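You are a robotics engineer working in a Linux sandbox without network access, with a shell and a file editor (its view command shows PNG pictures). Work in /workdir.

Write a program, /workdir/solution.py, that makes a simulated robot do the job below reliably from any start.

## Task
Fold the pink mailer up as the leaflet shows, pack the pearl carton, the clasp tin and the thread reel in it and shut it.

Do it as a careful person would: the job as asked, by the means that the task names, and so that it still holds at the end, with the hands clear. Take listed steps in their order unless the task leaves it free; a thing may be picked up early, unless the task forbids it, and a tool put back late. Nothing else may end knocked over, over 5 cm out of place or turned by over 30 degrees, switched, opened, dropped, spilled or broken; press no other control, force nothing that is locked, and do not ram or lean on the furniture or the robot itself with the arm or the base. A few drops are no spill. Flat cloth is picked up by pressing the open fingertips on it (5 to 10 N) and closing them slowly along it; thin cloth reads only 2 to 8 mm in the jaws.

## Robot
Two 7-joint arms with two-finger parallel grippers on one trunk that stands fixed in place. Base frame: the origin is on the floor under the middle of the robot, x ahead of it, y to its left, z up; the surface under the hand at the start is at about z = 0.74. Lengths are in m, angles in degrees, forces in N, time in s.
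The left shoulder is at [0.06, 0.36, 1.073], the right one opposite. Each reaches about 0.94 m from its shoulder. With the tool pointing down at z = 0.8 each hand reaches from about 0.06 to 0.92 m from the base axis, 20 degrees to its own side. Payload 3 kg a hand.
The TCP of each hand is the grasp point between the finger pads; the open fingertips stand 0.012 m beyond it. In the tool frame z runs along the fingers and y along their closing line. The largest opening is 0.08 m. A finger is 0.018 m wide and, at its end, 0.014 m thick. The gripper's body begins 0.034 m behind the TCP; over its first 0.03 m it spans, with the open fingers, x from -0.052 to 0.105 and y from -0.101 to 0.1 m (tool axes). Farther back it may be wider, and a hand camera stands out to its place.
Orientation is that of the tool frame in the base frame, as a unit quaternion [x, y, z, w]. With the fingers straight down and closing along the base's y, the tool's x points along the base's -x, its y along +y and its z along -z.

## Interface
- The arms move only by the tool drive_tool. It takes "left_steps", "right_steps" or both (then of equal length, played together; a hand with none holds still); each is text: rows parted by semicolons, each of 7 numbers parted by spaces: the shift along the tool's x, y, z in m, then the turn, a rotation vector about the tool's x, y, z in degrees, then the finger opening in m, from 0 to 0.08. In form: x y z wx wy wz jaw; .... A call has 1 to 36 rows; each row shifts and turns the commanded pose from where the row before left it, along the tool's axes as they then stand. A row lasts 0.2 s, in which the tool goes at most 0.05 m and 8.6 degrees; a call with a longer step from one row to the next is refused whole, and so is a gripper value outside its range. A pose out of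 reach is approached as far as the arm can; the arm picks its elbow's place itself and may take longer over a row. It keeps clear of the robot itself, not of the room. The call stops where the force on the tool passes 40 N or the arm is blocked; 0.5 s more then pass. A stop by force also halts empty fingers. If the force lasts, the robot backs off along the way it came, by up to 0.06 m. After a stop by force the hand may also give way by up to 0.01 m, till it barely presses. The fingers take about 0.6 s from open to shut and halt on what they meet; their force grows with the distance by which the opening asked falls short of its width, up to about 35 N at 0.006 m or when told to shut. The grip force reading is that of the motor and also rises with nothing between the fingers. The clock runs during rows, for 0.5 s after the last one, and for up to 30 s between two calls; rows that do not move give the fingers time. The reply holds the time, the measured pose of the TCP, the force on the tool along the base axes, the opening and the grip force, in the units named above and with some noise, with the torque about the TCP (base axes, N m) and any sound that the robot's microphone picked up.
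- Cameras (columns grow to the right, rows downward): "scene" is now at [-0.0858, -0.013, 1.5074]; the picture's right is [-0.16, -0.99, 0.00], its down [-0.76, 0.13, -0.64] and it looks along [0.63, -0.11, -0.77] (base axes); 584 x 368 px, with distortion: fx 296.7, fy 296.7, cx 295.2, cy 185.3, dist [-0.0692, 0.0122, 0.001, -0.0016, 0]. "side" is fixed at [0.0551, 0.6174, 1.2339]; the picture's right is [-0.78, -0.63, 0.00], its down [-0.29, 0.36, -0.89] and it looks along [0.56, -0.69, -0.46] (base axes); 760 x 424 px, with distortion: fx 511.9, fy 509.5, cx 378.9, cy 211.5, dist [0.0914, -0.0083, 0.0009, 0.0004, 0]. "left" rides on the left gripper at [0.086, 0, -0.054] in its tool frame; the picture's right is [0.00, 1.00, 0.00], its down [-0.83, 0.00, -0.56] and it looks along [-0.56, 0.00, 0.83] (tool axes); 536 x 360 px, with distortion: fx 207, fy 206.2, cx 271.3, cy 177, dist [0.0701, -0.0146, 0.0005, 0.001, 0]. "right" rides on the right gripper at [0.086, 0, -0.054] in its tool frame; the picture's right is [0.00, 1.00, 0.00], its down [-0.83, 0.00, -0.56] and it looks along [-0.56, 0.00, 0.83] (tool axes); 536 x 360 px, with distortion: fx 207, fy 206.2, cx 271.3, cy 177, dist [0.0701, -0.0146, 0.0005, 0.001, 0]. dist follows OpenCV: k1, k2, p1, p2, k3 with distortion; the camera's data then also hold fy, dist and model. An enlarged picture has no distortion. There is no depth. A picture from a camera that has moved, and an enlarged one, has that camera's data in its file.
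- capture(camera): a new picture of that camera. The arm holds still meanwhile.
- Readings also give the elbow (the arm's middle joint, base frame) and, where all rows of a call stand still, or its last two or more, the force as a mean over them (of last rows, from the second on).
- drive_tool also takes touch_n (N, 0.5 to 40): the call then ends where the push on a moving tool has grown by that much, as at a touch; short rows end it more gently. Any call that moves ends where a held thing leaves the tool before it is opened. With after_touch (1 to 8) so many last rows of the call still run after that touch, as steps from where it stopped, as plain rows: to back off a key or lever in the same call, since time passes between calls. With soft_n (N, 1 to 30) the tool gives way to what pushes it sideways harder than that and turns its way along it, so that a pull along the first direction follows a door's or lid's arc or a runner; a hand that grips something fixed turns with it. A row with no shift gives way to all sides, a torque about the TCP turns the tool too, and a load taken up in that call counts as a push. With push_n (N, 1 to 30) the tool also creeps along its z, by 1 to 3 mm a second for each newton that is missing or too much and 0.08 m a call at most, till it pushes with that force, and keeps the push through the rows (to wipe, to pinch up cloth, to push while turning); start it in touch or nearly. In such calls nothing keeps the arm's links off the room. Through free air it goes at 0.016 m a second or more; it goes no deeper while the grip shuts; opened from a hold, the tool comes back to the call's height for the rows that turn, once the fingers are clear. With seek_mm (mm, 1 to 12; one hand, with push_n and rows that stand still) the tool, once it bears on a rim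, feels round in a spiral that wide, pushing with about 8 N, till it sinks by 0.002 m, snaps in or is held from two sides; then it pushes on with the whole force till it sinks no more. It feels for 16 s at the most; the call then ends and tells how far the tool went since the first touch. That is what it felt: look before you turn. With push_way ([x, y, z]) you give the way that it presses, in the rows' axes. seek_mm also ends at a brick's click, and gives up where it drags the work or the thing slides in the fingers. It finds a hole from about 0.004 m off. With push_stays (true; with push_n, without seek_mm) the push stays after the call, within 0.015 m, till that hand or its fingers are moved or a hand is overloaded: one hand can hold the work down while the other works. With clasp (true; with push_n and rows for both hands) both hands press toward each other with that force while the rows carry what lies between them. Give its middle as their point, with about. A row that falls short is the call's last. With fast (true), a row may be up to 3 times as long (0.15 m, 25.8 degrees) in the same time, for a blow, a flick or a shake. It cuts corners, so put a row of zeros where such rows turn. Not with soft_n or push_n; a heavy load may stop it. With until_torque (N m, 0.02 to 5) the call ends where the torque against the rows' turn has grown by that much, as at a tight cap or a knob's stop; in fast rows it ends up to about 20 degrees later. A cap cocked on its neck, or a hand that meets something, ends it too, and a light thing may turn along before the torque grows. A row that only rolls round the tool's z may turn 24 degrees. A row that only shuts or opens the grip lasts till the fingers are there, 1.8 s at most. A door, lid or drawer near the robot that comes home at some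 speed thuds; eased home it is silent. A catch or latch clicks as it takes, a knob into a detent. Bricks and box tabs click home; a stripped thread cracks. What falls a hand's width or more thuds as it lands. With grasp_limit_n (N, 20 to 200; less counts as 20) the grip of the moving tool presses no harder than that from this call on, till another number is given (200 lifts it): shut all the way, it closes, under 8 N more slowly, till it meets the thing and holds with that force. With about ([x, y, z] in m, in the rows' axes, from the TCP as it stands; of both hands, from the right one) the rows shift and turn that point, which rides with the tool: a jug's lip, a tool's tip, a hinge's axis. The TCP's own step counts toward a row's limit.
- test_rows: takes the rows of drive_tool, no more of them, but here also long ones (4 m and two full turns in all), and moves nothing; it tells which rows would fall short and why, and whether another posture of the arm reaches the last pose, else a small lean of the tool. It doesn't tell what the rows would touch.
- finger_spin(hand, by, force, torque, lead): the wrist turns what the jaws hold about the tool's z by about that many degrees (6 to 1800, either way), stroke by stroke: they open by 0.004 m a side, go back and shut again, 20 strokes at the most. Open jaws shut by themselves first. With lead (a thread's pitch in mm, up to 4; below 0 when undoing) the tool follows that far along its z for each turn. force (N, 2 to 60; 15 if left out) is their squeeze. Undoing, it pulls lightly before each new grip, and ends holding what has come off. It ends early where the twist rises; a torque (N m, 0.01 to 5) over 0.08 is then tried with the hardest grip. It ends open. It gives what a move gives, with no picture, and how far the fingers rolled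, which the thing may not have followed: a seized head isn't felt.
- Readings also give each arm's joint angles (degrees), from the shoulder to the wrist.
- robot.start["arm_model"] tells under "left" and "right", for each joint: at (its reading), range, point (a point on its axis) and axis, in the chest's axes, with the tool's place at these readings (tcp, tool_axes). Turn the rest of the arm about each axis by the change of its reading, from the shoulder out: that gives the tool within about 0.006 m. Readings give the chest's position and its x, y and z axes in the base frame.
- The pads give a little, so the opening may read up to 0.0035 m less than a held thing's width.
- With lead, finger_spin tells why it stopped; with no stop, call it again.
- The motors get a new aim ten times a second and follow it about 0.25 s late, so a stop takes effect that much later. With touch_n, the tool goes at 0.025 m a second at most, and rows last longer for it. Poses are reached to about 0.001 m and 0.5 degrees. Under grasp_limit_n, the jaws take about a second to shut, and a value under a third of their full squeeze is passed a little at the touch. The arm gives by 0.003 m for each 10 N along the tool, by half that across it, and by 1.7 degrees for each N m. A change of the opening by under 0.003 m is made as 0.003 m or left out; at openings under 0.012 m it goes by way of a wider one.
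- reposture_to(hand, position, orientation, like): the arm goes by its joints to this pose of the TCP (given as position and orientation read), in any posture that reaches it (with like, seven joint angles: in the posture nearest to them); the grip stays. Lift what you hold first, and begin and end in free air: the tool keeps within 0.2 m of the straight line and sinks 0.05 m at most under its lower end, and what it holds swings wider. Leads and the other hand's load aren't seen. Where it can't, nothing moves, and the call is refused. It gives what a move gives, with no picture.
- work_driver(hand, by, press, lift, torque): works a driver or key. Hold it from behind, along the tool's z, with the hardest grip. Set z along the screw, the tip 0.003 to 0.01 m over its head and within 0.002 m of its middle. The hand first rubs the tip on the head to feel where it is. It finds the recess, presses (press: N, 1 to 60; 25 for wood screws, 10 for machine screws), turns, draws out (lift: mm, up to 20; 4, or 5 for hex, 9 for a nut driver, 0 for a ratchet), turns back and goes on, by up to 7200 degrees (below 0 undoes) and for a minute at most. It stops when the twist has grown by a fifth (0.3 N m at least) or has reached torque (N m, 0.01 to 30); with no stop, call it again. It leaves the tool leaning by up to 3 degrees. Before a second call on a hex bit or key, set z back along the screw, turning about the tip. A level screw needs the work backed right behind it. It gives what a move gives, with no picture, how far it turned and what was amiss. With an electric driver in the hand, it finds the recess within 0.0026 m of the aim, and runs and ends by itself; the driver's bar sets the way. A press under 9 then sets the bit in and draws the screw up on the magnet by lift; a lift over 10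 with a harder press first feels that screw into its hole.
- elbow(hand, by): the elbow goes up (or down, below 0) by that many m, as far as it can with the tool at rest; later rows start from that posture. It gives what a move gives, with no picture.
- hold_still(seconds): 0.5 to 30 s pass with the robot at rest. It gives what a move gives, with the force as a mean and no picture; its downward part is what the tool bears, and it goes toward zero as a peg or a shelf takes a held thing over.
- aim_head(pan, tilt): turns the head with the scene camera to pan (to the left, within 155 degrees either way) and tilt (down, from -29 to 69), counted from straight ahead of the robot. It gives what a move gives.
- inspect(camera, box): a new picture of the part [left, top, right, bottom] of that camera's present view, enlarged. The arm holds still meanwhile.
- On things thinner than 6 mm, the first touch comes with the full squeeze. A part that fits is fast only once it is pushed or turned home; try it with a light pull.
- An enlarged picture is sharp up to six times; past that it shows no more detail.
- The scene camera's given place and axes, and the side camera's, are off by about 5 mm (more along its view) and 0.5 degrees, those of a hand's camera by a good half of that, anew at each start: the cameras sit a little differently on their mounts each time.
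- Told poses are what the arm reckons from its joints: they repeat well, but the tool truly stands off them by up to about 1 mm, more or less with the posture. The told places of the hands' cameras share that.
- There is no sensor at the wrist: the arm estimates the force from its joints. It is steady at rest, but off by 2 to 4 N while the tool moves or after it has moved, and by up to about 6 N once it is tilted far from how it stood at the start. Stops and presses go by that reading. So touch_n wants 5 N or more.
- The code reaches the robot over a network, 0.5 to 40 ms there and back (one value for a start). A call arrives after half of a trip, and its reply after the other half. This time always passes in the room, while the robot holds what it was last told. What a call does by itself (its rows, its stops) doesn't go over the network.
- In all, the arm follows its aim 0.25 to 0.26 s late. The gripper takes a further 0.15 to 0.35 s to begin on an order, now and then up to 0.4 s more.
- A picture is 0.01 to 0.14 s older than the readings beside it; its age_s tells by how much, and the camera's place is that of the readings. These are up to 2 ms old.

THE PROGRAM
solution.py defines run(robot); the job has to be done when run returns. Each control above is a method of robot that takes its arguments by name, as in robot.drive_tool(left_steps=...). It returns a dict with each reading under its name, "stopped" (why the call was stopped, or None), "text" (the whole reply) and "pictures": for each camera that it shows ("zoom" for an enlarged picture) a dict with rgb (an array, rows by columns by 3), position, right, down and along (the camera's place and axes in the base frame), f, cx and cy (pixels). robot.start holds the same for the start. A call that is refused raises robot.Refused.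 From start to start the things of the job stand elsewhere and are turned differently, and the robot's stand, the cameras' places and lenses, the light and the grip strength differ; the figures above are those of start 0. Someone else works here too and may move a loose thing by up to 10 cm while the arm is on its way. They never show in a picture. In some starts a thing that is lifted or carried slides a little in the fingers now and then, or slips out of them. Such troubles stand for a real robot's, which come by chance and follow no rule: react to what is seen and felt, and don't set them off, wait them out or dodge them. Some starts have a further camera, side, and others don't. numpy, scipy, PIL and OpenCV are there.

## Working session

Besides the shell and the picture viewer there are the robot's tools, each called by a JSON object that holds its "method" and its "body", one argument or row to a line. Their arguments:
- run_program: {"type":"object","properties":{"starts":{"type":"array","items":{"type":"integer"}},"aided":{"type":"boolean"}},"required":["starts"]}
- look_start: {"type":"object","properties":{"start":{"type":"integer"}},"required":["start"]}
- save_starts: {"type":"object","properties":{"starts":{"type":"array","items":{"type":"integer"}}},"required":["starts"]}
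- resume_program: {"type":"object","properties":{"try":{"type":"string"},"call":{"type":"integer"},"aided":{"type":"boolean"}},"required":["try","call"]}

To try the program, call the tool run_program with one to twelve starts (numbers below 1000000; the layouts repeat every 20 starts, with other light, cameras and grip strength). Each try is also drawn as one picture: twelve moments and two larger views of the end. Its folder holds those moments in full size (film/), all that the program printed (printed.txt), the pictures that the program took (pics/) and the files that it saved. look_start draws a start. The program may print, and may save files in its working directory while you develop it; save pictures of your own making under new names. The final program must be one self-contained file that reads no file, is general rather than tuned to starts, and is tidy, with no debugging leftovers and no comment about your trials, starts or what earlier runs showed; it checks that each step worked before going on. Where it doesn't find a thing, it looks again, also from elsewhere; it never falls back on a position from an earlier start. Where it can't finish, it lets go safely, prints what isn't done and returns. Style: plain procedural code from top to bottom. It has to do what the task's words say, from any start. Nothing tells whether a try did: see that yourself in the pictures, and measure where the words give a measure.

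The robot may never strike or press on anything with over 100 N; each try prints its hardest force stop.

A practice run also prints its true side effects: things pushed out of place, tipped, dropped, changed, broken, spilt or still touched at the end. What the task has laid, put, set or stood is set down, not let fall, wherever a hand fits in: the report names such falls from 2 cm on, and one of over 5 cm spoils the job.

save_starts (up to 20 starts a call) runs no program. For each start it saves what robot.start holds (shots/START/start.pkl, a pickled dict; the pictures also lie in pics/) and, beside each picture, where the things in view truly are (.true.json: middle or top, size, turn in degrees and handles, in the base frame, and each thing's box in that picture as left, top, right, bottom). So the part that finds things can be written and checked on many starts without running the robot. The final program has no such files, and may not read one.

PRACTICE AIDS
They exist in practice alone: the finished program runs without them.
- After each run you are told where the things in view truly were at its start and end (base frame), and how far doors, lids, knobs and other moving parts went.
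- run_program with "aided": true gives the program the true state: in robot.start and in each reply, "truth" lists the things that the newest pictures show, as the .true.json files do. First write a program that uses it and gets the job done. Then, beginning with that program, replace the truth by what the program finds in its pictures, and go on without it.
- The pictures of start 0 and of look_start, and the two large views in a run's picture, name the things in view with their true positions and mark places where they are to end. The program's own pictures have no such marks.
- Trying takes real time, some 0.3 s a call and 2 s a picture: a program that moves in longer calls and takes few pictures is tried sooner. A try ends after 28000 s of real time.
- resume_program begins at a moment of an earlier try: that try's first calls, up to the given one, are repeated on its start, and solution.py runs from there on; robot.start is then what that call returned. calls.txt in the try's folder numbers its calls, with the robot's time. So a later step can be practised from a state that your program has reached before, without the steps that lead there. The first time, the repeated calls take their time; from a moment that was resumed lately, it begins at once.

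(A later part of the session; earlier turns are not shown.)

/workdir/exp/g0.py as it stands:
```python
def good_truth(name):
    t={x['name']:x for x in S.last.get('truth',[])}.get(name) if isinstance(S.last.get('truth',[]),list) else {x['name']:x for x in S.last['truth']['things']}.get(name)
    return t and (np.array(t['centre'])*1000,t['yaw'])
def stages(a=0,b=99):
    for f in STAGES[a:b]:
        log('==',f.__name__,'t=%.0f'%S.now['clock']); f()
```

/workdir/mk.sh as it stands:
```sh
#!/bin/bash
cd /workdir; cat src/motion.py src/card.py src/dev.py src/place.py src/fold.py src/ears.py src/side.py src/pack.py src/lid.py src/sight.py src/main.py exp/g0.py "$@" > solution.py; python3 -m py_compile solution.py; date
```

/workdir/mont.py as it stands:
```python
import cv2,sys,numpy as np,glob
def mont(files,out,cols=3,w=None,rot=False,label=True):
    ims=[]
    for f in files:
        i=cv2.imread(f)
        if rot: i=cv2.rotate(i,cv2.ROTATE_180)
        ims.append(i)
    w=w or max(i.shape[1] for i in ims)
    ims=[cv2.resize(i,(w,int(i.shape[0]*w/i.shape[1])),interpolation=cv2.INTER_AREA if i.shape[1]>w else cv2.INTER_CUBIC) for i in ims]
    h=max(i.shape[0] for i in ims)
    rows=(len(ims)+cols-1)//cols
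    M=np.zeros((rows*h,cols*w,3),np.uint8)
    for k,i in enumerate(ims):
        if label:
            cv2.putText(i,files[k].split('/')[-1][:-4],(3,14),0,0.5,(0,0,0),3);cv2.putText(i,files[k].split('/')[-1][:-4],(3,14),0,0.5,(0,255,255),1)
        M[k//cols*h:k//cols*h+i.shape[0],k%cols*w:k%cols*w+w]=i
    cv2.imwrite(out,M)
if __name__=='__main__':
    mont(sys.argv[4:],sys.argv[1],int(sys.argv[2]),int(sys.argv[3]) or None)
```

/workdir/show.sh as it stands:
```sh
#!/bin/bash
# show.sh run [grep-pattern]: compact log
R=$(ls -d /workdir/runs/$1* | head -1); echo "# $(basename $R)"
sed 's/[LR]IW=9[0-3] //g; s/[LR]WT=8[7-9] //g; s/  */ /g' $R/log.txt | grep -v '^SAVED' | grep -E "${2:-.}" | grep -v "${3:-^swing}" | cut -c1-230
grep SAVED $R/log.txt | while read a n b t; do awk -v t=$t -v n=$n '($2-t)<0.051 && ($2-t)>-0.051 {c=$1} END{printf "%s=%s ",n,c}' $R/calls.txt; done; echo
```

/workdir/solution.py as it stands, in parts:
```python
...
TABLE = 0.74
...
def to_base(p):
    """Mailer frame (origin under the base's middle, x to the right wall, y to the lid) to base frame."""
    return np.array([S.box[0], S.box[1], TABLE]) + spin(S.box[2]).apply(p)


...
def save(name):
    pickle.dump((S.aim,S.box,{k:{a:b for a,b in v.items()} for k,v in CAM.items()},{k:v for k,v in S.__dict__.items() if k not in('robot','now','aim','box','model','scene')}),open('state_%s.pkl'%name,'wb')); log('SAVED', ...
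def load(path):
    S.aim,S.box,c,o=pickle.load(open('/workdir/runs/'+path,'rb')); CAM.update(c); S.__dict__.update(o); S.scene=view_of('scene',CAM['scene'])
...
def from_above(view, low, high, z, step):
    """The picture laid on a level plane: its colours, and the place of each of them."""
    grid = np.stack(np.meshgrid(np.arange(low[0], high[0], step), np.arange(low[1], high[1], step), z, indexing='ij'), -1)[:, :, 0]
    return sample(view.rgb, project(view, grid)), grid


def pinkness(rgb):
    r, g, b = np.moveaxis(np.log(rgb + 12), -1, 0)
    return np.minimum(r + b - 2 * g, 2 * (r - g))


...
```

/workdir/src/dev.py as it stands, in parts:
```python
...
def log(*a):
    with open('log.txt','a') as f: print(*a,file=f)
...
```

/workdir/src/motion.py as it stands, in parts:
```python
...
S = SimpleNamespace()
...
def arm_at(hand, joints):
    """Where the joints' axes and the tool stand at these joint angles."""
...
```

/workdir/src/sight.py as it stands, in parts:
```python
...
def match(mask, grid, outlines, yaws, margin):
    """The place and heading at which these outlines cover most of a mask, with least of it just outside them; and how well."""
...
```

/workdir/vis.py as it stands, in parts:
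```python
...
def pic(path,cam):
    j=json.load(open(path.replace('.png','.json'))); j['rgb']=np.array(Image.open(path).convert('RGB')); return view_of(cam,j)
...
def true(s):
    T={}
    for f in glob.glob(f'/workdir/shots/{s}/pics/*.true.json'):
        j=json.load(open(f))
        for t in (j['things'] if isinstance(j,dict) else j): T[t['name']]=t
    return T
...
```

```bash
cd /workdir && for r in 090_start10 090_start15; do ./show.sh $r 'LOOK|brace|squeeze|press|open|a110|a139|^rest|^most' | sed -n '1,60p' | cut -c1-150; done
```

```text
# 090_start10
LOOK 0.76/0.76 0.76 [575.3 203.4 10.1] err [ 8.7 4.6 -0.1]
LOOK 0.81/0.82 0.82 [572.6 192.6 -18.5] err [ 9.4 4.4 -0.5]
LOOK 0.81/0.81 0.81 [558.5 202.1 -48. ] err [9.5 3.9 0. ]
LOOK 0.81/0.81 0.81 [546.3 232.4 -86.4] err [8.7 3.6 0.4]
LOOK 0.81/0.80 0.81 [546.5 230.4 -86.4] err [8.5 5.6 0.4]
LOOK 0.80/0.80 0.80 [476. 159.4 -85.6] err [ 8. 5.6 -0.4]
LOOK 0.79/0.78 0.79 [473.8 159.3 -89.2] err [8.2 5.7 0.2]
LOOK cal 0.80 [482.3 165.9 -89.1] err [-0.3 -0.9 0.1]
LOOK 0.88/0.88 0.88 [482.3 165.8 -89. ] err [-0.3 -0.8 0. ]
a110 l[20.4 -7.3 3.5] F[1 2 11] g39.7 r[40.0 -38.5 50.6] F[-1 -3 1] FW=106 M(1 3 1 y0 t0) 
LOOK 0.70/0.70 0.70 [483.8 165.8 -89. ] err [ 0.2 -0.8 0. ] F 52/nan
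most r[40.2 -40.5 29.7] F[2 0 1] g2.9 FW=116 M(1 0 2 y0 t0) 
rest r[40.3 -69.8 89.7] F[-2 1 -2] g50.2 FW=65 M(1 0 2 y0 t0) 
most r[40.2 -24.7 38.5] F[4 1 4] g2.6 FW=129 M(2 -1 1 y0 t0) 
rest r[40.5 -69.6 90.3] F[-1 1 -2] g49.9 FW=77 M(1 0 2 y0 t0) 
LOOK 0.89/0.89 0.89 [484.1 165.6 -89.1] err [-0.1 -0.6 0.1] F 81/nan
a139 l[20.5 -12.4 63.3] F[4 1 4] BW=132 FW=73 L=2 M(-1 -14 2 y5 t0) RLW=-15 
LOOK 0.47/0.87 0.87 [388.5 209.8 -79.8] err [ 0.5 0.2 -0.2] B 77/nan L 1/nan
most BW=64 FW=88 LBE=130 M(1 1 2 y0 t0) 
rest BW=64 FW=88 LBE=76 M(1 1 2 y0 t0) 
LOOK 0.87/0.86 0.87 [514.8 199. -89.5] err [ 1.2 -0. -0.5] B 66/nan L -2/nan LBE 76/nan
brace l[-74.3 -52.1 19.7] F[-1 3 3] g2.9 BW=84 FW=90 LBE=79 M(0 2 2 y1 t0) 
brace l[-73.4 -52.5 20.4] F[1 2 4] g2.9 BW=82 FW=90 LBE=76 M(1 1 2 y1 t0) 
LOOK glance [ 1.9 -0.9 0.4] 0.60 [514.8 199. -89.5] err [ 1.2 -1. 0.5] B 85/82 L -3/-1
most BW=82 FW=90 LBE=76 M(1 1 2 y1 t0) RFE=137 
rest BW=82 FW=90 LBE=76 M(1 1 2 y1 t0) RFE=81 
most BW=87 FW=91 LBE=76 M(1 1 2 y1 t0) RBE=133 RFE=85 
rest BW=87 FW=91 LBE=75 M(1 0 2 y1 t0) RFE=85 
squeeze l[-74.9 -52.3 19.5] F[-4 -2 8] g2.9 r[84.3 2.4 25.5] F[2 0 -1] g9.9 FW=91 LBE=74 M(-1 2 2 y1 t0) RIW=99 RWT=81 heard: click, click
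press r[83.9 2.3 20.8] F[8 -7 22] g9.3 BW=88 FW=91 LBE=73 M(-1 2 1 y1 t0) RIW=98 RWT=82 
open r[82.4 3.1 19.6] F[5 -5 18] g20.5 BW=88 FW=91 LBE=73 M(-1 2 1 y1 t0) RIW=89 RWT=90 
LOOK 0.84/0.82 0.84 [517.5 201.6 -88.9] err [ 0.5 -0.6 -0.1] L -1/nan
most FW=90 LBE=73 LFE=136 M(1 -1 4 y-0 t3) RIW=89 RWT=90 
rest BW=88 FW=90 LFE=80 M(1 -1 4 y-0 t3) RIW=89 RWT=90 
most BW=88 FW=90 LBE=139 LFE=82 M(1 0 4 y-0 t2) RIW=89 RWT=90 
rest BW=88 FW=90 LFE=82 M(1 -1 4 y-0 t2) RIW=89 RWT=90 
squeeze l[-84.5 1.6 25.0] F[-1 2 -1] g9.6 r[205.8 -88.4 117.7] F[-1 -2 -1] g40.0 BW=89 FW=89 LIW=100 LWT=81 M(1 -1 2 y-0 t0) RIW=89 RWT=90 heard: clic
press l[-84.1 2.6 20.8] F[-2 -4 22] g9.6 BW=89 FW=89 LIW=98 LWT=83 M(1 0 1 y-0 t0) RIW=89 RWT=90 
open l[-84.0 3.0 19.8] F[0 -3 19] g20.5 BW=89 FW=89 LIW=88 LWT=91 M(1 0 2 y-0 t0) RIW=89 RWT=90 
LOOK 0.75/0.74 0.75 [517.8 202.1 -89. ] err [ 0.2 -1.1 -0. ] L 1/nan
placed=62 front=75 set=100 lid=139 ear1=161 right=220 left=269 
# 090_start15
LOOK 0.88/0.88 0.88 [458.4 218.2 8.3] err [-1.4 6.8 -0.3]
LOOK 0.88/0.89 0.89 [454.2 171.6 8.2] err [-1.2 6.4 -0.2]
LOOK 0.88/0.89 0.89 [445. 163.8 -29. ] err [-2. 6.2 -0. ]
LOOK 0.87/0.87 0.87 [417.8 180.4 -54. ] err [-1.8 6.6 -0. ]
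LOOK 0.87/0.86 0.87 [415. 203.5 -80.5] err [-2. 6.5 0.5]
LOOK 0.86/0.86 0.86 [406.8 210.7 -87. ] err [-1.8 6.3 0. ]
LOOK 0.86/0.86 0.86 [406.8 211. -87. ] err [-1.8 6. 0. ]
LOOK 0.83/0.82 0.83 [334.7 159.4 -87.5] err [-1.7 5.6 0.5]
LOOK cal 0.78 [332. 166.3 -87.3] err [ 1. -1.3 0.3]
LOOK 0.87/0.87 0.87 [331.9 166.3 -87.3] err [ 1.1 -1.3 0.3]
a110 l[20.1 -7.9 3.1] F[-2 2 12] g40.2 r[39.5 -38.6 51.0] F[1 -4 2] FW=105 M(1 3 1 y0 t0) 
LOOK 0.85/0.85 0.85 [333.7 166.2 -87.1] err [ 1.3 -1.2 0.1] F 57/nan
most r[39.6 -40.2 29.9] F[1 2 2] g2.9 FW=115 M(1 1 1 y0 t0) 
rest r[40.3 -68.7 90.1] F[-2 1 -2] g49.6 FW=64 M(2 1 2 y0 t0) 
most r[39.8 -23.3 38.9] F[2 2 4] g2.7 FW=129 M(2 0 1 y0 t0) 
rest r[39.9 -69.6 90.3] F[-1 -1 -2] g50.3 FW=76 M(2 1 2 y0 t0) 
LOOK 0.88/0.89 0.89 [333.1 164.7 -87.2] err [ 1.9 -0.7 0.2] F 92/nan
a139 l[20.4 -12.0 63.2] F[-3 4 6] BW=136 FW=74 L=4 M(-0 -1 2 y1 t0) RBE=-2 RLW=-21 
LOOK 0.86/0.86 0.86 [318.4 209.9 -88.8] err [ 2.6 0.1 -0.2] B 78/nan L 2/nan
most BW=65 FW=88 LBE=129 M(1 1 2 y0 t0) 
rest BW=65 FW=88 LBE=76 M(1 1 1 y0 t0) 
LOOK 0.85/0.85 0.85 [489.3 241.7 -89.9] err [ 1.7 -0.7 -0.1] B 67/nan L -2/nan LBE 75/76
brace l[-73.8 -52.6 19.5] F[-1 2 4] g2.9 BW=83 FW=90 LBE=76 M(1 3 2 y-0 t0) 
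brace l[-73.3 -52.7 20.0] F[1 1 4] g2.9 BW=83 FW=90 LBE=74 M(1 2 2 y-0 t0) 
LOOK glance [1.3 0.2 0.1] 0.59 [489.3 241.7 -89.9] err [ 1.7 -0.7 -0.1] B 84/83 L -1/-0
most BW=83 FW=90 LBE=74 M(1 2 2 y-0 t0) RFE=137 
rest BW=83 FW=90 LBE=74 M(1 2 2 y-0 t0) RFE=81 
most BW=88 FW=91 LBE=73 M(1 2 2 y1 t0) RBE=133 RFE=85 RLW=-8 
rest BW=88 FW=91 LBE=72 M(1 1 2 y-0 t0) RFE=85 RLW=-8 
squeeze l[-72.3 -53.3 19.5] F[2 1 2] g2.9 r[83.2 1.4 26.3] F[-2 -0 2] g16.3 BW=86 FW=91 LBE=71 M(2 1 2 y-0 t0) RWT=77 
squeeze l[-74.0 -53.7 19.5] F[-2 -0 6] g2.9 r[85.0 2.2 25.3] F[1 1 -2] g9.6 BW=88 FW=91 LBE=71 M(-0 1 2 y-0 t0) RIW=100 RWT=80 heard: click, click
press r[84.0 2.5 20.3] F[10 -7 21] g9.5 BW=88 FW=91 LBE=70 M(-1 2 1 y-0 t0) RIW=96 RWT=84 
open r[82.2 3.1 19.6] F[3 -3 17] g19.5 BW=88 FW=91 LBE=70 M(-1 2 1 y-0 t0) 
LOOK 0.81/0.81 0.81 [490.2 243.8 -89.4] err [ 0.8 -0.8 -0.6] L -0/nan
most BW=88 FW=90 LBE=70 LFE=136 M(1 -0 4 y0 t3) 
rest BW=88 FW=90 LFE=80 M(1 -0 4 y0 t3) RLW=-8 
most BW=88 FW=90 LBE=140 LFE=82 M(1 1 4 y-1 t3) 
rest BW=88 FW=90 LFE=82 M(-0 1 4 y0 t2) 
squeeze l[-84.4 1.4 25.3] F[-1 0 -0] g9.6 r[205.2 -88.5 117.9] F[0 1 -1] g39.9 BW=89 FW=89 LIW=100 LWT=80 M(1 -0 2 y0 t0) heard: click, click
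press l[-84.6 2.6 20.4] F[-2 -4 21] g9.5 BW=89 FW=89 LIW=96 LWT=85 M(1 1 2 y0 t0) 
open l[-84.5 2.6 19.7] F[-1 -3 19] g19.5 BW=89 FW=89 LIW=89 LWT=91 M(1 1 1 y0 t0) 
LOOK 0.73/0.73 0.73 [489.6 244.9 -89.4] err [ 1.4 -1.9 0.4] L 1/nan
placed=70 front=83 set=109 lid=147 ear1=169 right=230 left=280 
```

```bash
cd /workdir && ls runs/090_start15/pics | tail -12; ls runs/090_start15/film; tail -8 runs/090_start15/calls.txt | cut -c1-250; python3 mont.py pics/a.png 3 520 $(ls runs/090_start15/pics/*right.png | tail -1) $(ls runs/090_start10/pics/*right.png | tail -3 | head -1) $(ls runs/090_start0/pics/*right.png | tail -3 | head -1) $(ls runs/090_start15/pics/*zoom.png | tail -2) $(ls runs/090_start15/film/*| tail -1)
```

```text
356_right.json
356_right.png
358_zoom.json
358_zoom.png
361_right.json
361_right.png
364_right.json
364_right.png
366_zoom.json
366_zoom.png
367_zoom.json
367_zoom.png
00_0s.png
01_21s.png
02_59s.png
03_84s.png
04_106s.png
05_174s.png
06_228s.png
07_320s.png
08_403s.png
09_509s.png
10_701s.png
11_756s.png
313 745.8 s hold_still
314 745.8 s capture
315 750.1 s reposture_to
316 751.1 s hold_still
317 751.1 s capture
318 755.8 s reposture_to
319 755.9 s inspect
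320 755.9 s inspect
```

View /workdir/pics/a.png

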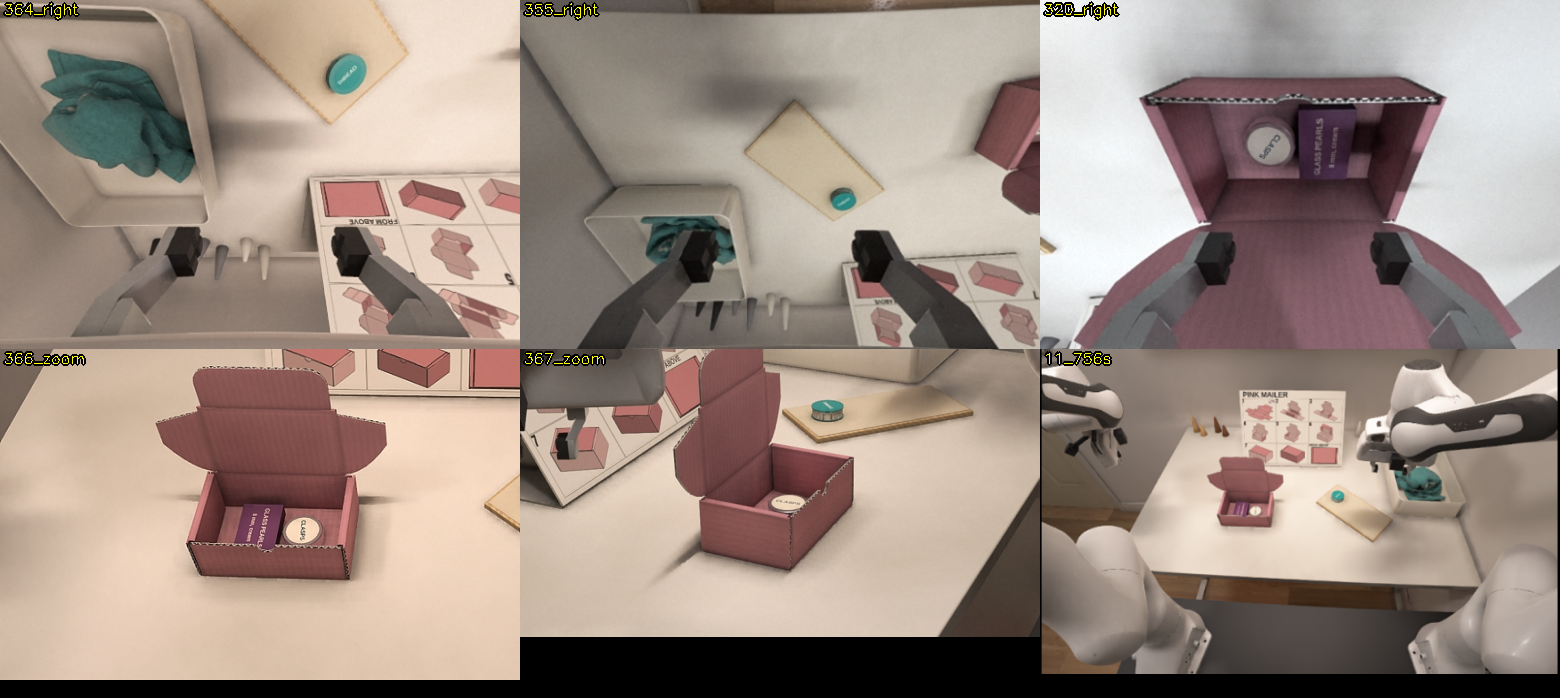

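```bash
cd /workdir && cat chk.py | head -60; cat vis.py; head -c 600 runs/090_start15/calls.txt; ls runs/090_start15
```

```text
exec(open('/workdir/geo.py').read())
for f in ('fold','ears','side','lid'): exec(open('/workdir/src/%s.py'%f).read())
S.box=np.array([0.49,0.2,-90.])
BOX={'front':89,'back':89}
for s in HANDS: BOX.update({s+' outer':90,s+' top':90,s+' inner':90,s+' front ear':90,s+' back ear':90})
import pickle,json,glob,time,sys
for f in ('motion','card','pack','sight'): exec(open('/workdir/src/%s.py'%f).read())
np.set_printoptions(precision=1,suppress=True,linewidth=200)
from PIL import Image
def pic(path,cam):
    j=json.load(open(path.replace('.png','.json'))); j['rgb']=np.array(Image.open(path).convert('RGB')); return view_of(cam,j)
def zero(): S.mounts={k:np.zeros(6) for k in MOUNT_ERROR}
def true(s):
    T={}
    for f in glob.glob(f'/workdir/shots/{s}/pics/*.true.json'):
        j=json.load(open(f))
        for t in (j['things'] if isinstance(j,dict) else j): T[t['name']]=t
    return T
def draw(view,box,angles,name,k=1):
    im=cv2.resize(view.rgb.clip(0,255).astype(np.uint8),None,fx=k,fy=k,interpolation=cv2.INTER_CUBIC); rim=rim_of(view,box,angles,0.004)
    for p,f in zip(pixels_of(view,rim.flat,box,angles)[rim.outer],rim.found[rim.outer]): cv2.circle(im,tuple(np.round((p+0.5)*k-0.5).astype(int)),1,(0,160,0) if f else (0,0,255),-1)
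    Image.fromarray(im).save(name)
zero()
1 1.1 s aim_head
2 1.1 s capture
3 1.4 s inspect
4 2.3 s inspect
5 2.4 s inspect
6 5.8 s reposture_to
7 8.7 s reposture_to
8 8.7 s inspect
9 12.8 s drive_tool
10 15.0 s drive_tool
11 16.1 s drive_tool
12 17.7 s drive_tool
13 19.4 s drive_tool
14 21.2 s reposture_to
15 23.9 s reposture_to
16 23.9 s inspect
17 27.0 s drive_tool
18 28.5 s drive_tool
19 29.6 s drive_tool
20 32.1 s drive_tool
21 33.9 s drive_tool
22 36.4 s reposture_to
23 39.1 s reposture_to
24 39.1 s inspect
25 42.5 s drive_tool
26 44.0 s drive_tool
27 45.1 s drive_tool
28 47.6 s drive_tool
29 49.4 s drive_tool
30 52.0 s reposturecalls.txt
film
film.png
log.txt
pics
printed.txt
solution.py
state_ear1.pkl
state_front.pkl
state_left.pkl
state_lid.pkl
state_placed.pkl
state_right.pkl
state_set.pkl
```

```bash
cd /workdir && cat geo.py; cat > t1.py <<'E'
exec(open('/workdir/chk.py').read())
import glob,re
for J in ([83,-19,-61,138,-21,54,36],[61,-22,-38,145,-19,53,-138]):
    pts,tcp,ax=arm_at('right',J); print(np.round(pts[[3,4,5]]*1000),tcp*1000)
for r in ('090_start0','090_start10','090_start13','090_start15'):
    o={'left':[], 'right':[]}
    for l in open('runs/%s/log.txt'%r):
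        m=re.match(r'swing (\w+) \[([^\]]*)\]',l)
        if m:
            J=[float(v) for v in m[2].split()]; o[m[1]].append(arm_at(m[1],J)[0][3]*1000)
    print(r,'right elbow y',sorted(np.array(o['right'])[:,1].round())[:14],'left',sorted(np.array(o['left'])[:,1].round())[-8:])
E
python3 t1.py
```

```text
exec(open('/workdir/kin.py').read()); exec(open('/workdir/src/card.py').read())
def _pts(poly):
    P=np.array(poly); lo,hi=P.min(0),P.max(0)
    g=np.stack(np.meshgrid(np.arange(lo[0],hi[0],.004),np.arange(lo[1],hi[1],.004)),-1).reshape(-1,2); g=g[[cv2.pointPolygonTest((P*1000).astype(np.float32),tuple(map(float,u*1000)),False)>0 for u in g]]
    e=[a+(b-a)*t for a,b in zip(P,np.roll(P,-1,0)) for t in np.linspace(0,1,int(np.linalg.norm(b-a)/.0015)+2)]
    return np.r_[g,e]
PTS={n:_pts(p[3]) for n,p in PANELS.items()}
def boxes(jaw):
    g=jaw/2; B={}
    for s,n in ((1,'+'),(-1,'-')):
        for nm,h0,h1,t,w in (('tip',0,.02,.012,.0087),('mid',.02,.027,.016,.009),('mid2',.027,.034,.021,.0095),('kn',.034,.046,.026,.0105)):
            B[nm+n]=((-w,min(s*g,s*(g+t)),TIP-h1),(w,max(s*g,s*(g+t)),TIP-h0))
    B['body']=((-.022,-.101,TIP-.06),(.022,.101,TIP-.046)); B['body2']=((-.031,-.101,TIP-.125),(.031,.101,TIP-.06))
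    B['block']=((-.052,-.022,TIP-.1),(0,.022,TIP-.062)); B['cam']=((.03,-.025,TIP-.1),(.105,.025,TIP-.058)); B['wrist']=((-.045,-.045,TIP-.3),(.045,.045,TIP-.11))
    return B
def near(q,angles,lim=0.004,move=None):
    p,turn=tcp_of(q); out=[]
    B=boxes(q.jaw)
    for n,P in PTS.items():
        W=folded(n,P,angles)
        if move: W=move(W)
        L=turn.inv().apply(to_base(W)-p)
        best={}
        for b,(lo,hi) in B.items():
            d=np.maximum(np.array(lo)-L,L-np.array(hi)); sdf=(np.linalg.norm(np.maximum(d,0),axis=1)+np.minimum(d.max(1),0)).min()-CARD/2
            k=b.rstrip('2+-').replace('mid2','mid')
            if sdf<lim: best[k]=min(best.get(k,1),sdf)
        if best: out.append(''.join(w[0] for w in n.split()).upper()+(':' if len(n.split())>1 else n[1]+':')+','.join('%s%.0f'%(k,v*1000) for k,v in best.items()))
    zl=min((p+turn.apply([[x,y,z] for x in (lo[0],hi[0]) for y in (lo[1],hi[1]) for z in (lo[2],hi[2])]))[:,2].min() for b,(lo,hi) in B.items() if b[:3] not in('tip','mid','kn+','kn-'))-TABLE
    return ' '.join(out)+' z%.0f'%(zl*1000)
def corner(q,n):
    """same pose with `on` = tip corner that stands furthest along -n (mailer frame)"""
    d=turn_of(q.a).inv().apply(spin(S.box[2]).apply(n)); q.on=np.array([-np.sign(d[0])*HALF,-np.sign(d[1])*(0.012+q.jaw/2),TIP]); return q
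def cloud(angles,move=None):
    C={n:folded(n,P,angles) for n,P in PTS.items()}
    return {n:to_base(move(W) if move else W) for n,W in C.items()}
def margin(q,C,touch=(),skip=()):
    p,turn=tcp_of(q); B=boxes(q.jaw); names=[n for n in C if n not in skip]
    L=turn.inv().apply(np.concatenate([C[n] for n in names])-p); T=np.concatenate([np.full(len(C[n]),n in touch) for n in names]); m=1
    for b,(lo,hi) in B.items():
        d=np.maximum(np.array(lo)-L,L-np.array(hi)); s=np.linalg.norm(np.maximum(d,0),axis=1)+np.minimum(d.max(1),0)-CARD/2
        m=min(m,(s+T*(0.1 if b[:3]=='tip' else 0.005 if b[:2] in('mi','kn') else 0)).min())
    zl=min((p+turn.apply([[x,y,z] for x in (lo[0],hi[0]) for y in (lo[1],hi[1]) for z in (lo[2],hi[2])]))[:,2].min() for b,(lo,hi) in B.items() if b[:3] not in('tip','mid','kn+','kn-'))-TABLE
    return min(m,zl-0.008)
def hands(a,b):
    def c(q):
        t,turn=tcp_of(q);x,y,z=turn.as_matrix().T
        return [(t-.25*z,t-.12*z,.048),(t-.065*z-.073*y,t-.065*z+.073*y,.031),(t-.065*z+.088*x,t-.1*z+.04*x,.02),(t-.07*z-.033*x,t-.075*z-.033*x,.02),(t,t-.04*z,.015)]
    return min(segd(u,v) for u in c(a) for v in c(b))
[[ 124. -433. 1385.]
 [ 427. -248. 1217.]
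 [ 427. -248. 1217.]] [ 496.309 -197.994 1009.447]
[[  76. -435. 1390.]
 [ 382. -250. 1228.]
 [ 382. -250. 1228.]] [ 458.866 -201.482 1021.937]
090_start0 right elbow y [np.float64(-425.0), np.float64(-424.0), np.float64(-424.0), np.float64(-424.0), np.float64(-424.0), np.float64(-424.0), np.float64(-424.0), np.float64(-424.0), np.float64(-424.0), np.float64(-424.0), np.float64(-424.0), np.float64(-424.0), np.float64(-387.0), np.float64(-380.0)] left [np.float64(475.0), np.float64(475.0), np.float64(488.0), np.float64(500.0), np.float64(503.0), np.float64(536.0), np.float64(537.0), np.float64(539.0)]
090_start10 right elbow y [np.float64(-431.0), np.float64(-425.0), np.float64(-425.0), np.float64(-425.0), np.float64(-425.0), np.float64(-424.0), np.float64(-424.0), np.float64(-424.0), np.float64(-424.0), np.float64(-424.0), np.float64(-424.0), np.float64(-424.0), np.float64(-424.0), np.float64(-421.0)] left [np.float64(475.0), np.float64(477.0), np.float64(479.0), np.float64(479.0), np.float64(506.0), np.float64(507.0), np.float64(531.0), np.float64(533.0)]
090_start13 right elbow y [np.float64(-425.0), np.float64(-425.0), np.float64(-425.0), np.float64(-425.0), np.float64(-425.0), np.float64(-425.0), np.float64(-424.0), np.float64(-424.0), np.float64(-424.0), np.float64(-424.0), np.float64(-424.0), np.float64(-424.0), np.float64(-424.0), np.float64(-424.0)] left [np.float64(479.0), np.float64(479.0), np.float64(502.0), np.float64(503.0), np.float64(506.0), np.float64(535.0), np.float64(537.0), np.float64(542.0)]
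090_start15 right elbow y [np.float64(-425.0), np.float64(-425.0), np.float64(-425.0), np.float64(-425.0), np.float64(-425.0), np.float64(-425.0), np.float64(-424.0), np.float64(-424.0), np.float64(-424.0), np.float64(-424.0), np.float64(-424.0), np.float64(-424.0), np.float64(-424.0), np.float64(-424.0)] left [np.float64(479.0), np.float64(479.0), np.float64(479.0), np.float64(504.0), np.float64(505.0), np.float64(509.0), np.float64(538.0), np.float64(539.0)]
```

```bash
cd /workdir && grep -n "swing right" runs/090_start15/log.txt | tail -5 | cut -c1-90; grep -n "swing right" runs/090_start10/log.txt | tail -6 | cut -c1-90; cat > exp/room.py <<'E'
def job():
    for pan,tilt in ((-75,10),(-40,5),(0,5),(50,5)):
        S.now=S.robot.aim_head(pan=pan,tilt=tilt); S.robot.capture(camera='scene')
E
./mk.sh exp/room.py
```

```text
125:swing right [ 86. -17. -65. 139. -21.  50. -55.] err [0.1 0.5 0. ] LIW=88 LWT=91 M(1 1
129:swing right [ 15.   8.   6. 143.   5.  31.  57.] err [ 0.5 -0.  -0.1] LWT=91 M(2 1 1 y
135:swing right [ 23.  17.   2. 129.   5.  36.  66.] err [0.3 0.3 0.1] LWT=91 M(-4 0 1 y-1
141:swing right [ 78. -16. -56. 138. -17.  53.  33.] err [-0.5  0.7 -0.5] LIW=88 LWT=91 M(
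142:swing right [-44.  20.  64. 115. -21.  58.  30.] err [-0.7  0.5  0. ] LIW=88 LWT=91 M(
121:swing right [ 85. -17. -64. 139. -20.  50. -55.] err [0.4 0.2 0.6] LWT=91 M(1 0 1 y-0 
125:swing right [ 14.  16.   2. 129.   5.  36.  53.] err [-0.  -0.2 -0.1] LWT=91 M(1 0 1 y
131:swing right [ 20.  26.   1. 114.   5.  42.  62.] err [-0.5  0.6  0.9] M(-4 -1 1 y-0 t0
137:swing right [48. 41.  1. 88.  2. 54. 47.] err [-0.   0.1  0.1] BW=90 FW=89 LWT=91 M(-8
139:swing right [ 78. -17. -56. 138. -18.  53.  34.] err [ 0.  -0.  -0.1] LIW=88 LWT=91 M(
140:swing right [-43.  20.  64. 115. -21.  58.  30.] err [ 0.2 -0.2 -0.6] LIW=88 LWT=91 M(
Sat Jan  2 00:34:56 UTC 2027
```

{"method": "run_program", "body": {
  "starts": [10,15],
  "aided": true
}}

```text
start 10: the program ran to its end; ended at 7 s after 8 calls; force stops 0; side effects: none; picture: runs/091_start10/film.png
truly, at the start (base frame, m): pink mailer middle [0.584, 0.208, 0.741], turned 10.0 degrees; pearl carton middle [0.577, -0.194, 0.759], turned 140.0 degrees; pink mailer inside top [0.583, 0.212, 0.743], turned 10.0 degrees; clasp tin middle [0.629, -0.133, 0.758], turned 136.0 degrees; thread reel middle [0.691, -0.081, 0.758], turned 136.0 degrees; pink mailer right back ear middle [0.676, 0.31, 0.741], turned to 0.0 degrees (shut 90.0, open 0.0); pink mailer right outer wall middle [0.702, 0.229, 0.741], turned to -0.0 degrees (shut 90.0, open 0.0); pink mailer back wall middle [0.569, 0.292, 0.741], turned to -0.0 degrees (shut 90.0, open 0.0); pink mailer right wall top middle [0.736, 0.235, 0.741], turned to 0.0 degrees (shut 90.0, open 0.0); pink mailer right front ear middle [0.706, 0.144, 0.741], turned to -0.0 degrees (shut 90.0, open 0.0); pink mailer right inner wall middle [0.77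, 0.241, 0.741], turned to 0.0 degrees (shut 90.0, open 0.0); pink mailer front wall middle [0.599, 0.124, 0.741], turned to 0.0 degrees (shut 90.0, open 0.0); pink mailer right lid wing middle [0.653, 0.392, 0.741], turned to 0.0 degrees (shut 90.0, open 0.0); pink mailer lid middle [0.554, 0.375, 0.741], turned to -0.0 degrees (shut 90.0, open 0.0); pink mailer left back ear middle [0.462, 0.272, 0.741], turned to 0.0 degrees (shut 90.0, open 0.0); pink mailer left outer wall middle [0.466, 0.187, 0.741], turned to -0.0 degrees (shut 90.0, open 0.0)
truly, at the end (base frame, m): pink mailer middle [0.584, 0.208, 0.741], turned 10.0 degrees; pearl carton middle [0.577, -0.194, 0.759], turned 140.0 degrees; pink mailer inside top [0.583, 0.212, 0.743], turned 10.0 degrees; clasp tin middle [0.629, -0.133, 0.758], turned 136.0 degrees; thread reel middle [0.691, -0.081, 0.758], turned 136.0 degrees; pink mailer right back ear middle [0.676, 0.31, 0.741], turned to 0.0 degrees (shut 90.0, open 0.0); pink mailer right outer wall middle [0.702, 0.229, 0.741], turned to -0.0 degrees (shut 90.0, open 0.0); pink mailer back wall middle [0.569, 0.292, 0.741], turned to -0.0 degrees (shut 90.0, open 0.0); pink mailer right wall top middle [0.736, 0.235, 0.741], turned to 0.0 degrees (shut 90.0, open 0.0); pink mailer right front ear middle [0.706, 0.144, 0.741], turned to -0.0 degrees (shut 90.0, open 0.0); pink mailer right inner wall middle [0.77, 0.241, 0.741], turned to 0.0 degrees (shut 90.0, open 0.0); pink mailer front wall middle [0.599, 0.124, 0.741], turned to 0.0 degrees (shut 90.0, open 0.0); pink mailer right lid wing middle [0.653, 0.392, 0.741], turned to 0.0 degrees (shut 90.0, open 0.0); pink mailer lid middle [0.554, 0.375, 0.741], turned to -0.0 degrees (shut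 90.0, open 0.0); pink mailer left back ear middle [0.462, 0.272, 0.741], turned to 0.0 degrees (shut 90.0, open 0.0); pink mailer left outer wall middle [0.466, 0.187, 0.741], turned to -0.0 degrees (shut 90.0, open 0.0)
truly, parts that move: pink mailer right back ear turns from 90 (shut) to 0 (open) degrees: 0 at the start, 0 to 0 on the way, 0 at the end; pink mailer right outer wall turns from 90 (shut) to 0 (open) degrees: -0 at the start, -0 to -0 on the way, -0 at the end; pink mailer back wall turns from 90 (shut) to 0 (open) degrees: -0 at the start, -0 to -0 on the way, -0 at the end; pink mailer right wall top turns from 90 (shut) to 0 (open) degrees: 0 at the start, 0 to 0 on the way, 0 at the end; pink mailer right front ear turns from 90 (shut) to 0 (open) degrees: -0 at the start, -0 to -0 on the way, -0 at the end; pink mailer right inner wall turns from 90 (shut) to 0 (open) degrees: 0 at the start, 0 to 0 on the way, 0 at the end; pink mailer front wall turns from 90 (shut) to 0 (open) degrees: 0 at the start, 0 to 0 on the way, 0 at the end; pink mailer right lid wing turns from 90 (shut) to 0 (open) degrees: 0 at the start, 0 to 0 on the way, 0 at the end

start 15: the program ran to its end; ended at 7 s after 8 calls; force stops 0; side effects: none; picture: runs/091_start15/film.png
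truly, at the start (base frame, m): pink mailer middle [0.457, 0.225, 0.741], turned 8.0 degrees; pearl carton middle [0.488, -0.178, 0.759], turned 138.0 degrees; pink mailer inside top [0.456, 0.229, 0.743], turned 8.0 degrees; clasp tin middle [0.542, -0.118, 0.758], turned 134.0 degrees; thread reel middle [0.605, -0.069, 0.758], turned 134.0 degrees; beige project board middle [0.545, -0.122, 0.745], turned 134.0 degrees; teal t-shirt middle [0.656, -0.412, 0.776], its own corners (two of the hem, then the upper outer ends) [[0.66, -0.491, 0.745], [0.652, -0.419, 0.745], [0.754, -0.362, 0.745], [0.579, -0.466, 0.745]], the middle of its top edge [0.679, -0.328, 0.749], 20% lying open; pink mailer right wall top middle [0.61, 0.248, 0.741], turned to 0.0 degrees (shut 90.0, open 0.0); white basket middle [0.665, -0.415, 0.782], turned 0.0 degrees; pink mailer right outer wall middle [0.575, 0.242, 0.741], turned to -0.0 degrees (shut 90.0, open 0.0); pink mailer right inner wall middle [0.644, 0.253, 0.741], turned to 0.0 degrees (shut 90.0, open 0.0); pink mailer right back ear middle [0.552, 0.324, 0.741], turned to 0.0 degrees (shut 90.0, open 0.0); pink mailer right front ear middle [0.576, 0.158, 0.741], turned to -0.0 degrees (shut 90.0, open 0.0); pink mailer right lid wing middle [0.531, 0.407, 0.741], turned to 0.0 degrees (shut 90.0, open 0.0); pink mailer back wall middle [0.444, 0.31, 0.741], turned to -0.0 degrees (shut 90.0, open 0.0); pink mailer front wall middle [0.469, 0.141, 0.741], turned to 0.0 degrees (shut 90.0, open 0.0)
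truly, at the end (base frame, m): pink mailer middle [0.457, 0.225, 0.741], turned 8.0 degrees; pearl carton middle [0.488, -0.178, 0.759], turned 138.0 degrees; pink mailer inside top [0.456, 0.229, 0.743], turned 8.0 degrees; clasp tin middle [0.542, -0.118, 0.758], turned 134.0 degrees; thread reel middle [0.605, -0.069, 0.758], turned 134.0 degrees; beige project board middle [0.545, -0.122, 0.745], turned 134.0 degrees; teal t-shirt middle [0.656, -0.412, 0.776], its own corners (two of the hem, then the upper outer ends) [[0.66, -0.491, 0.745], [0.652, -0.419, 0.745], [0.754, -0.362, 0.745], [0.579, -0.466, 0.745]], the middle of its top edge [0.679, -0.328, 0.749], 20% lying open; white basket middle [0.665, -0.415, 0.782], turned 0.0 degrees; pink mailer right wall top middle [0.61, 0.248, 0.741], turned to 0.0 degrees (shut 90.0, open 0.0); pink mailer right outer wall middle [0.575, 0.242, 0.741], turned to -0.0 degrees (shut 90.0, open 0.0); pink mailer right inner wall middle [0.644, 0.253, 0.741], turned to 0.0 degrees (shut 90.0, open 0.0); pink mailer right back ear middle [0.552, 0.324, 0.741], turned to 0.0 degrees (shut 90.0, open 0.0); pink mailer right front ear middle [0.576, 0.158, 0.741], turned to -0.0 degrees (shut 90.0, open 0.0); pink mailer right lid wing middle [0.531, 0.407, 0.741], turned to 0.0 degrees (shut 90.0, open 0.0); pink mailer back wall middle [0.444, 0.31, 0.741], turned to -0.0 degrees (shut 90.0, open 0.0); pink mailer front wall middle [0.469, 0.141, 0.741], turned to 0.0 degrees (shut 90.0, open 0.0)
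truly, parts that move: pink mailer right wall top turns from 90 (shut) to 0 (open) degrees: 0 at the start, 0 to 0 on the way, 0 at the end; pink mailer right outer wall turns from 90 (shut) to 0 (open) degrees: -0 at the start, -0 to -0 on the way, -0 at the end; pink mailer right inner wall turns from 90 (shut) to 0 (open) degrees: 0 at the start, 0 to 0 on the way, 0 at the end; pink mailer right back ear turns from 90 (shut) to 0 (open) degrees: 0 at the start, 0 to 0 on the way, 0 at the end; pink mailer right front ear turns from 90 (shut) to 0 (open) degrees: -0 at the start, -0 to -0 on the way, -0 at the end; pink mailer right lid wing turns from 90 (shut) to 0 (open) degrees: 0 at the start, 0 to 0 on the way, 0 at the end; pink mailer back wall turns from 90 (shut) to 0 (open) degrees: -0 at the start, -0 to -0 on the way, -0 at the end; pink mailer front wall turns from 90 (shut) to 0 (open) degrees: 0 at the start, 0 to 0 on the way, 0 at the end
```

```bash
cd /workdir && python3 mont.py pics/a.png 4 420 $(ls runs/091_start10/pics/*scene.png | tail -4) $(ls runs/091_start15/pics/*scene.png | tail -4)
```

```text
(no output)
```

View /workdir/pics/a.png

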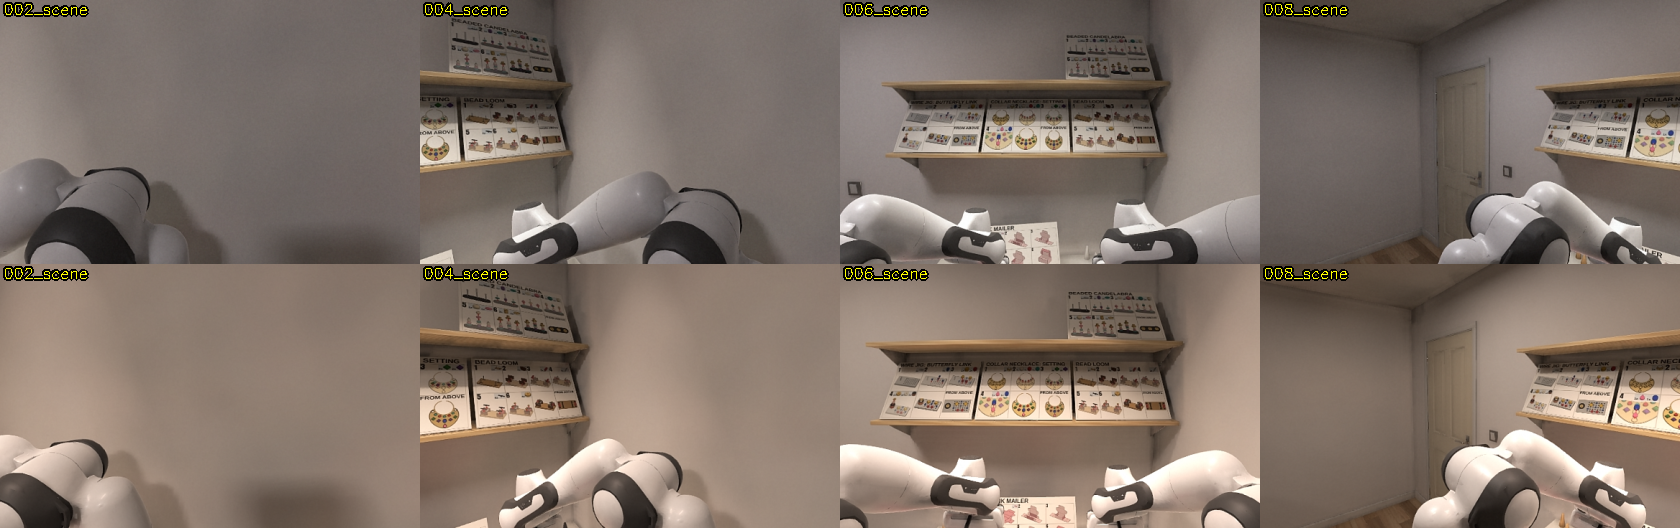

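```bash
cd /workdir && python3 mont.py pics/a.png 4 400 $(ls runs/090_start15/pics/*zoom.png | sed -n '4,11p'); cat > t1.py <<'E'
exec(open('/workdir/vis.py').read())
for s in range(20):
    T=true(s); b=T.get('white basket') or T.get('teal t-shirt'); bo=T.get('beige project board'); m=T['pink mailer']
    print(s, b and b['centre'][:2], bo and (bo['centre'][:2],bo['yaw'],bo.get('size')), m['centre'][:2], m['yaw'])
E
python3 t1.py
```

```text
0 [0.706, -0.462] ([0.549, -0.237], -84.0, [0.13, 0.26, 0.01]) [0.509, 0.07] -86.0
1 [0.715, -0.465] None [0.502, 0.123] -52.0
2 None ([0.561, -0.182], -87.0, [0.13, 0.26, 0.01]) [0.602, 0.192] -71.0
3 [0.715, -0.465] ([0.482, -0.23], -99.0, [0.13, 0.26, 0.01]) [0.428, 0.09] -133.0
4 [0.715, -0.515] ([0.463, -0.242], -91.0, [0.13, 0.26, 0.01]) [0.496, 0.002] -48.0
5 None ([0.468, -0.276], 175.0, [0.13, 0.26, 0.01]) [0.521, 0.209] 138.0
6 [0.706, -0.412] None [0.508, 0.197] -117.0
7 [0.715, -0.415] ([0.455, -0.19], 89.0, [0.13, 0.26, 0.01]) [0.457, 0.122] -69.0
8 [0.815, -0.415] ([0.723, -0.168], -100.0, [0.13, 0.26, 0.01]) [0.599, 0.112] -17.0
9 None None [0.539, 0.158] -38.0
10 None None [0.584, 0.208] 10.0
11 [0.665, -0.415] ([0.574, -0.202], 85.0, [0.13, 0.26, 0.01]) [0.425, 0.178] -59.0
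12 None ([0.634, -0.205], -88.0, [0.13, 0.26, 0.01]) [0.635, 0.114] 7.0
13 [0.665, -0.515] ([0.358, -0.345], 9.0, [0.13, 0.26, 0.01]) [0.44, 0.034] -141.0
14 [0.706, -0.512] ([0.52, -0.265], -109.0, [0.13, 0.26, 0.01]) [0.492, 0.094] -107.0
15 [0.665, -0.415] ([0.545, -0.122], 134.0, [0.13, 0.26, 0.01]) [0.457, 0.225] 8.0
16 [0.715, -0.415] ([0.417, -0.236], -1.0, [0.13, 0.26, 0.01]) [0.473, 0.212] -165.0
17 None ([0.516, -0.245], 19.0, [0.13, 0.26, 0.01]) [0.596, 0.084] -74.0
18 None ([0.509, -0.253], -13.0, [0.13, 0.26, 0.01]) [0.521, 0.208] -89.0
19 None ([0.515, -0.229], 88.0, [0.13, 0.26, 0.01]) [0.479, 0.087] -110.0
```

View /workdir/pics/a.png

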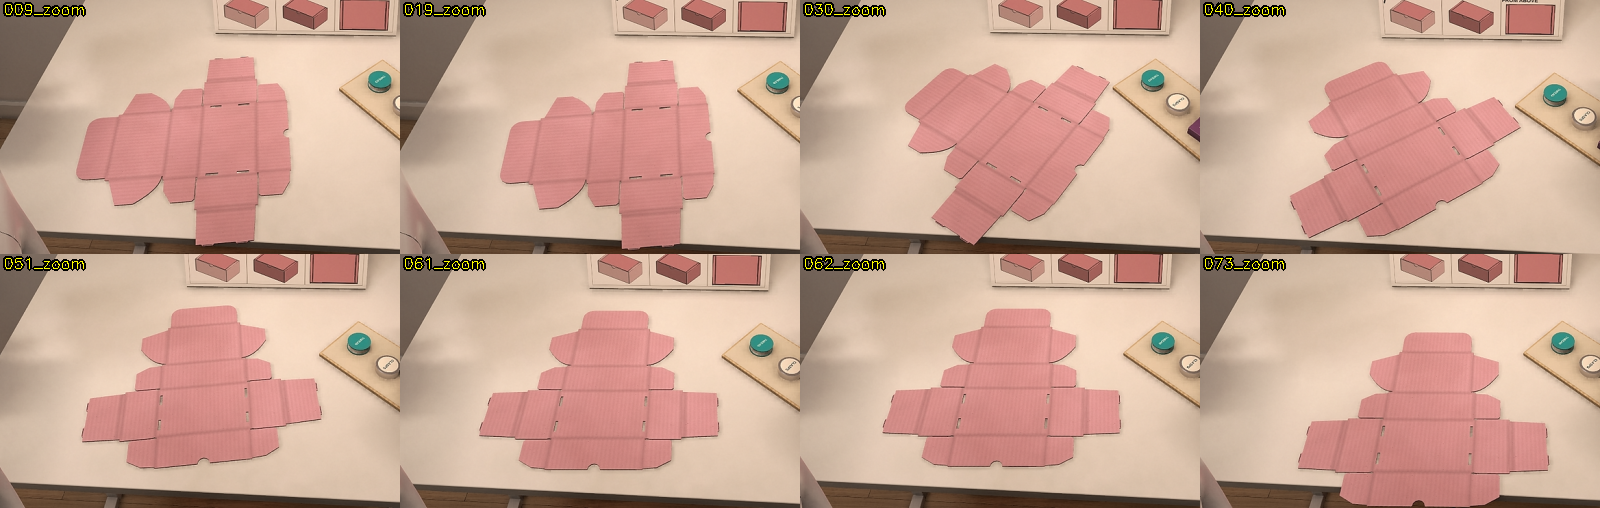

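```bash
cd /workdir && ls -l --time-style=full-iso runs/090_start0/{solution.py,film.png} runs/090_start13/film.png | cut -c30-; cat > t1.py <<'E'
exec(open('/workdir/vis.py').read())
import re
ims=[]
for r,box in (('090_start0',(0.4916,0.1959,-90.7)),('090_start10',(0.5178,0.2021,-89)),('090_start13',(0.4976,0.1972,-89.7)),('090_start15',(0.4896,0.2449,-89.4))):
    S.box=np.array(box); S.mounts=pickle.load(open('runs/%s/state_left.pkl'%r,'rb'))[3]['mounts']
    F=sorted(glob.glob('runs/%s/pics/*_right.png'%r)); F=[f for f in F if np.linalg.norm(np.array(json.load(open(f[:-3]+'json'))['position'])[:2]-S.box[:2])<0.1 and json.load(open(f[:-3]+'json'))['position'][2]<0.96]
    for f in F[:3]:
        v=pic(f,'right'); rgb,grid=from_above(v,S.box[:2]-0.1,S.box[:2]+0.1,TABLE+0.02,0.001)
        tin=to_base((0.031,0,0)); d=np.linalg.norm(grid[...,:2]-tin[:2],axis=2); L=np.log(rgb+12)
        print(f,np.median(rgb[d<0.018],0),'r-g %.2f pink %.2f'%(np.median((L[...,0]-L[...,1])[d<0.018]),np.median(pinkness(rgb)[d<0.018])))
        ims.append(rgb.clip(0,255).astype(np.uint8))
Image.fromarray(np.hstack(ims[:8])).save('pics/a.png')
E
python3 t1.py
```

```text
490 1970-01-01 00:00:00.000000000 +0000 runs/090_start0/film.png
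381 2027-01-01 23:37:48.873659327 +0000 runs/090_start0/solution.py
910 1970-01-01 00:00:00.000000000 +0000 runs/090_start13/film.png
runs/090_start0/pics/304_right.png [125.3  89.6 101.5] r-g 0.30 pink 0.41
runs/090_start0/pics/320_right.png [154.3 146.1 141.1] r-g 0.05 pink 0.02
runs/090_start0/pics/336_right.png [166.  159.1 154.4] r-g 0.04 pink 0.01
runs/090_start10/pics/330_right.png [81.4 57.  65.2] r-g 0.30 pink 0.41
runs/090_start10/pics/345_right.png [98.6 93.2 91.2] r-g 0.05 pink 0.03
runs/090_start10/pics/351_right.png [60.8 43.5 49.3] r-g 0.27 pink 0.36
runs/090_start13/pics/326_right.png [97.4 68.6 76.6] r-g 0.30 pink 0.40
runs/090_start13/pics/342_right.png [144.6 136.8 131. ] r-g 0.05 pink 0.01
runs/090_start13/pics/359_right.png [140.9 133.6 127.7] r-g 0.05 pink 0.01
runs/090_start15/pics/340_right.png [54.6 32.9 36.4] r-g 0.39 pink 0.46
runs/090_start15/pics/356_right.png [80.1 69.  64.7] r-g 0.13 pink 0.08Traceback (most recent call last):
  File "/workdir/t1.py", line 12, in <module>
    Image.fromarray(np.hstack(ims[:8])).save('pics/a.png')
                    ~~~~~~~~~^^^^^^^^^
    return _nx.concatenate(arrs, 1, dtype=dtype, casting=casting)
           ~~~~~~~~~~~~~~~^^^^^^^^^^^^^^^^^^^^^^^^^^^^^^^^^^^^^^^
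ValueError: all the input array dimensions except for the concatenation axis must match exactly, but along dimension 0, the array at index 0 has size 201 and the array at index 3 has size 200
```

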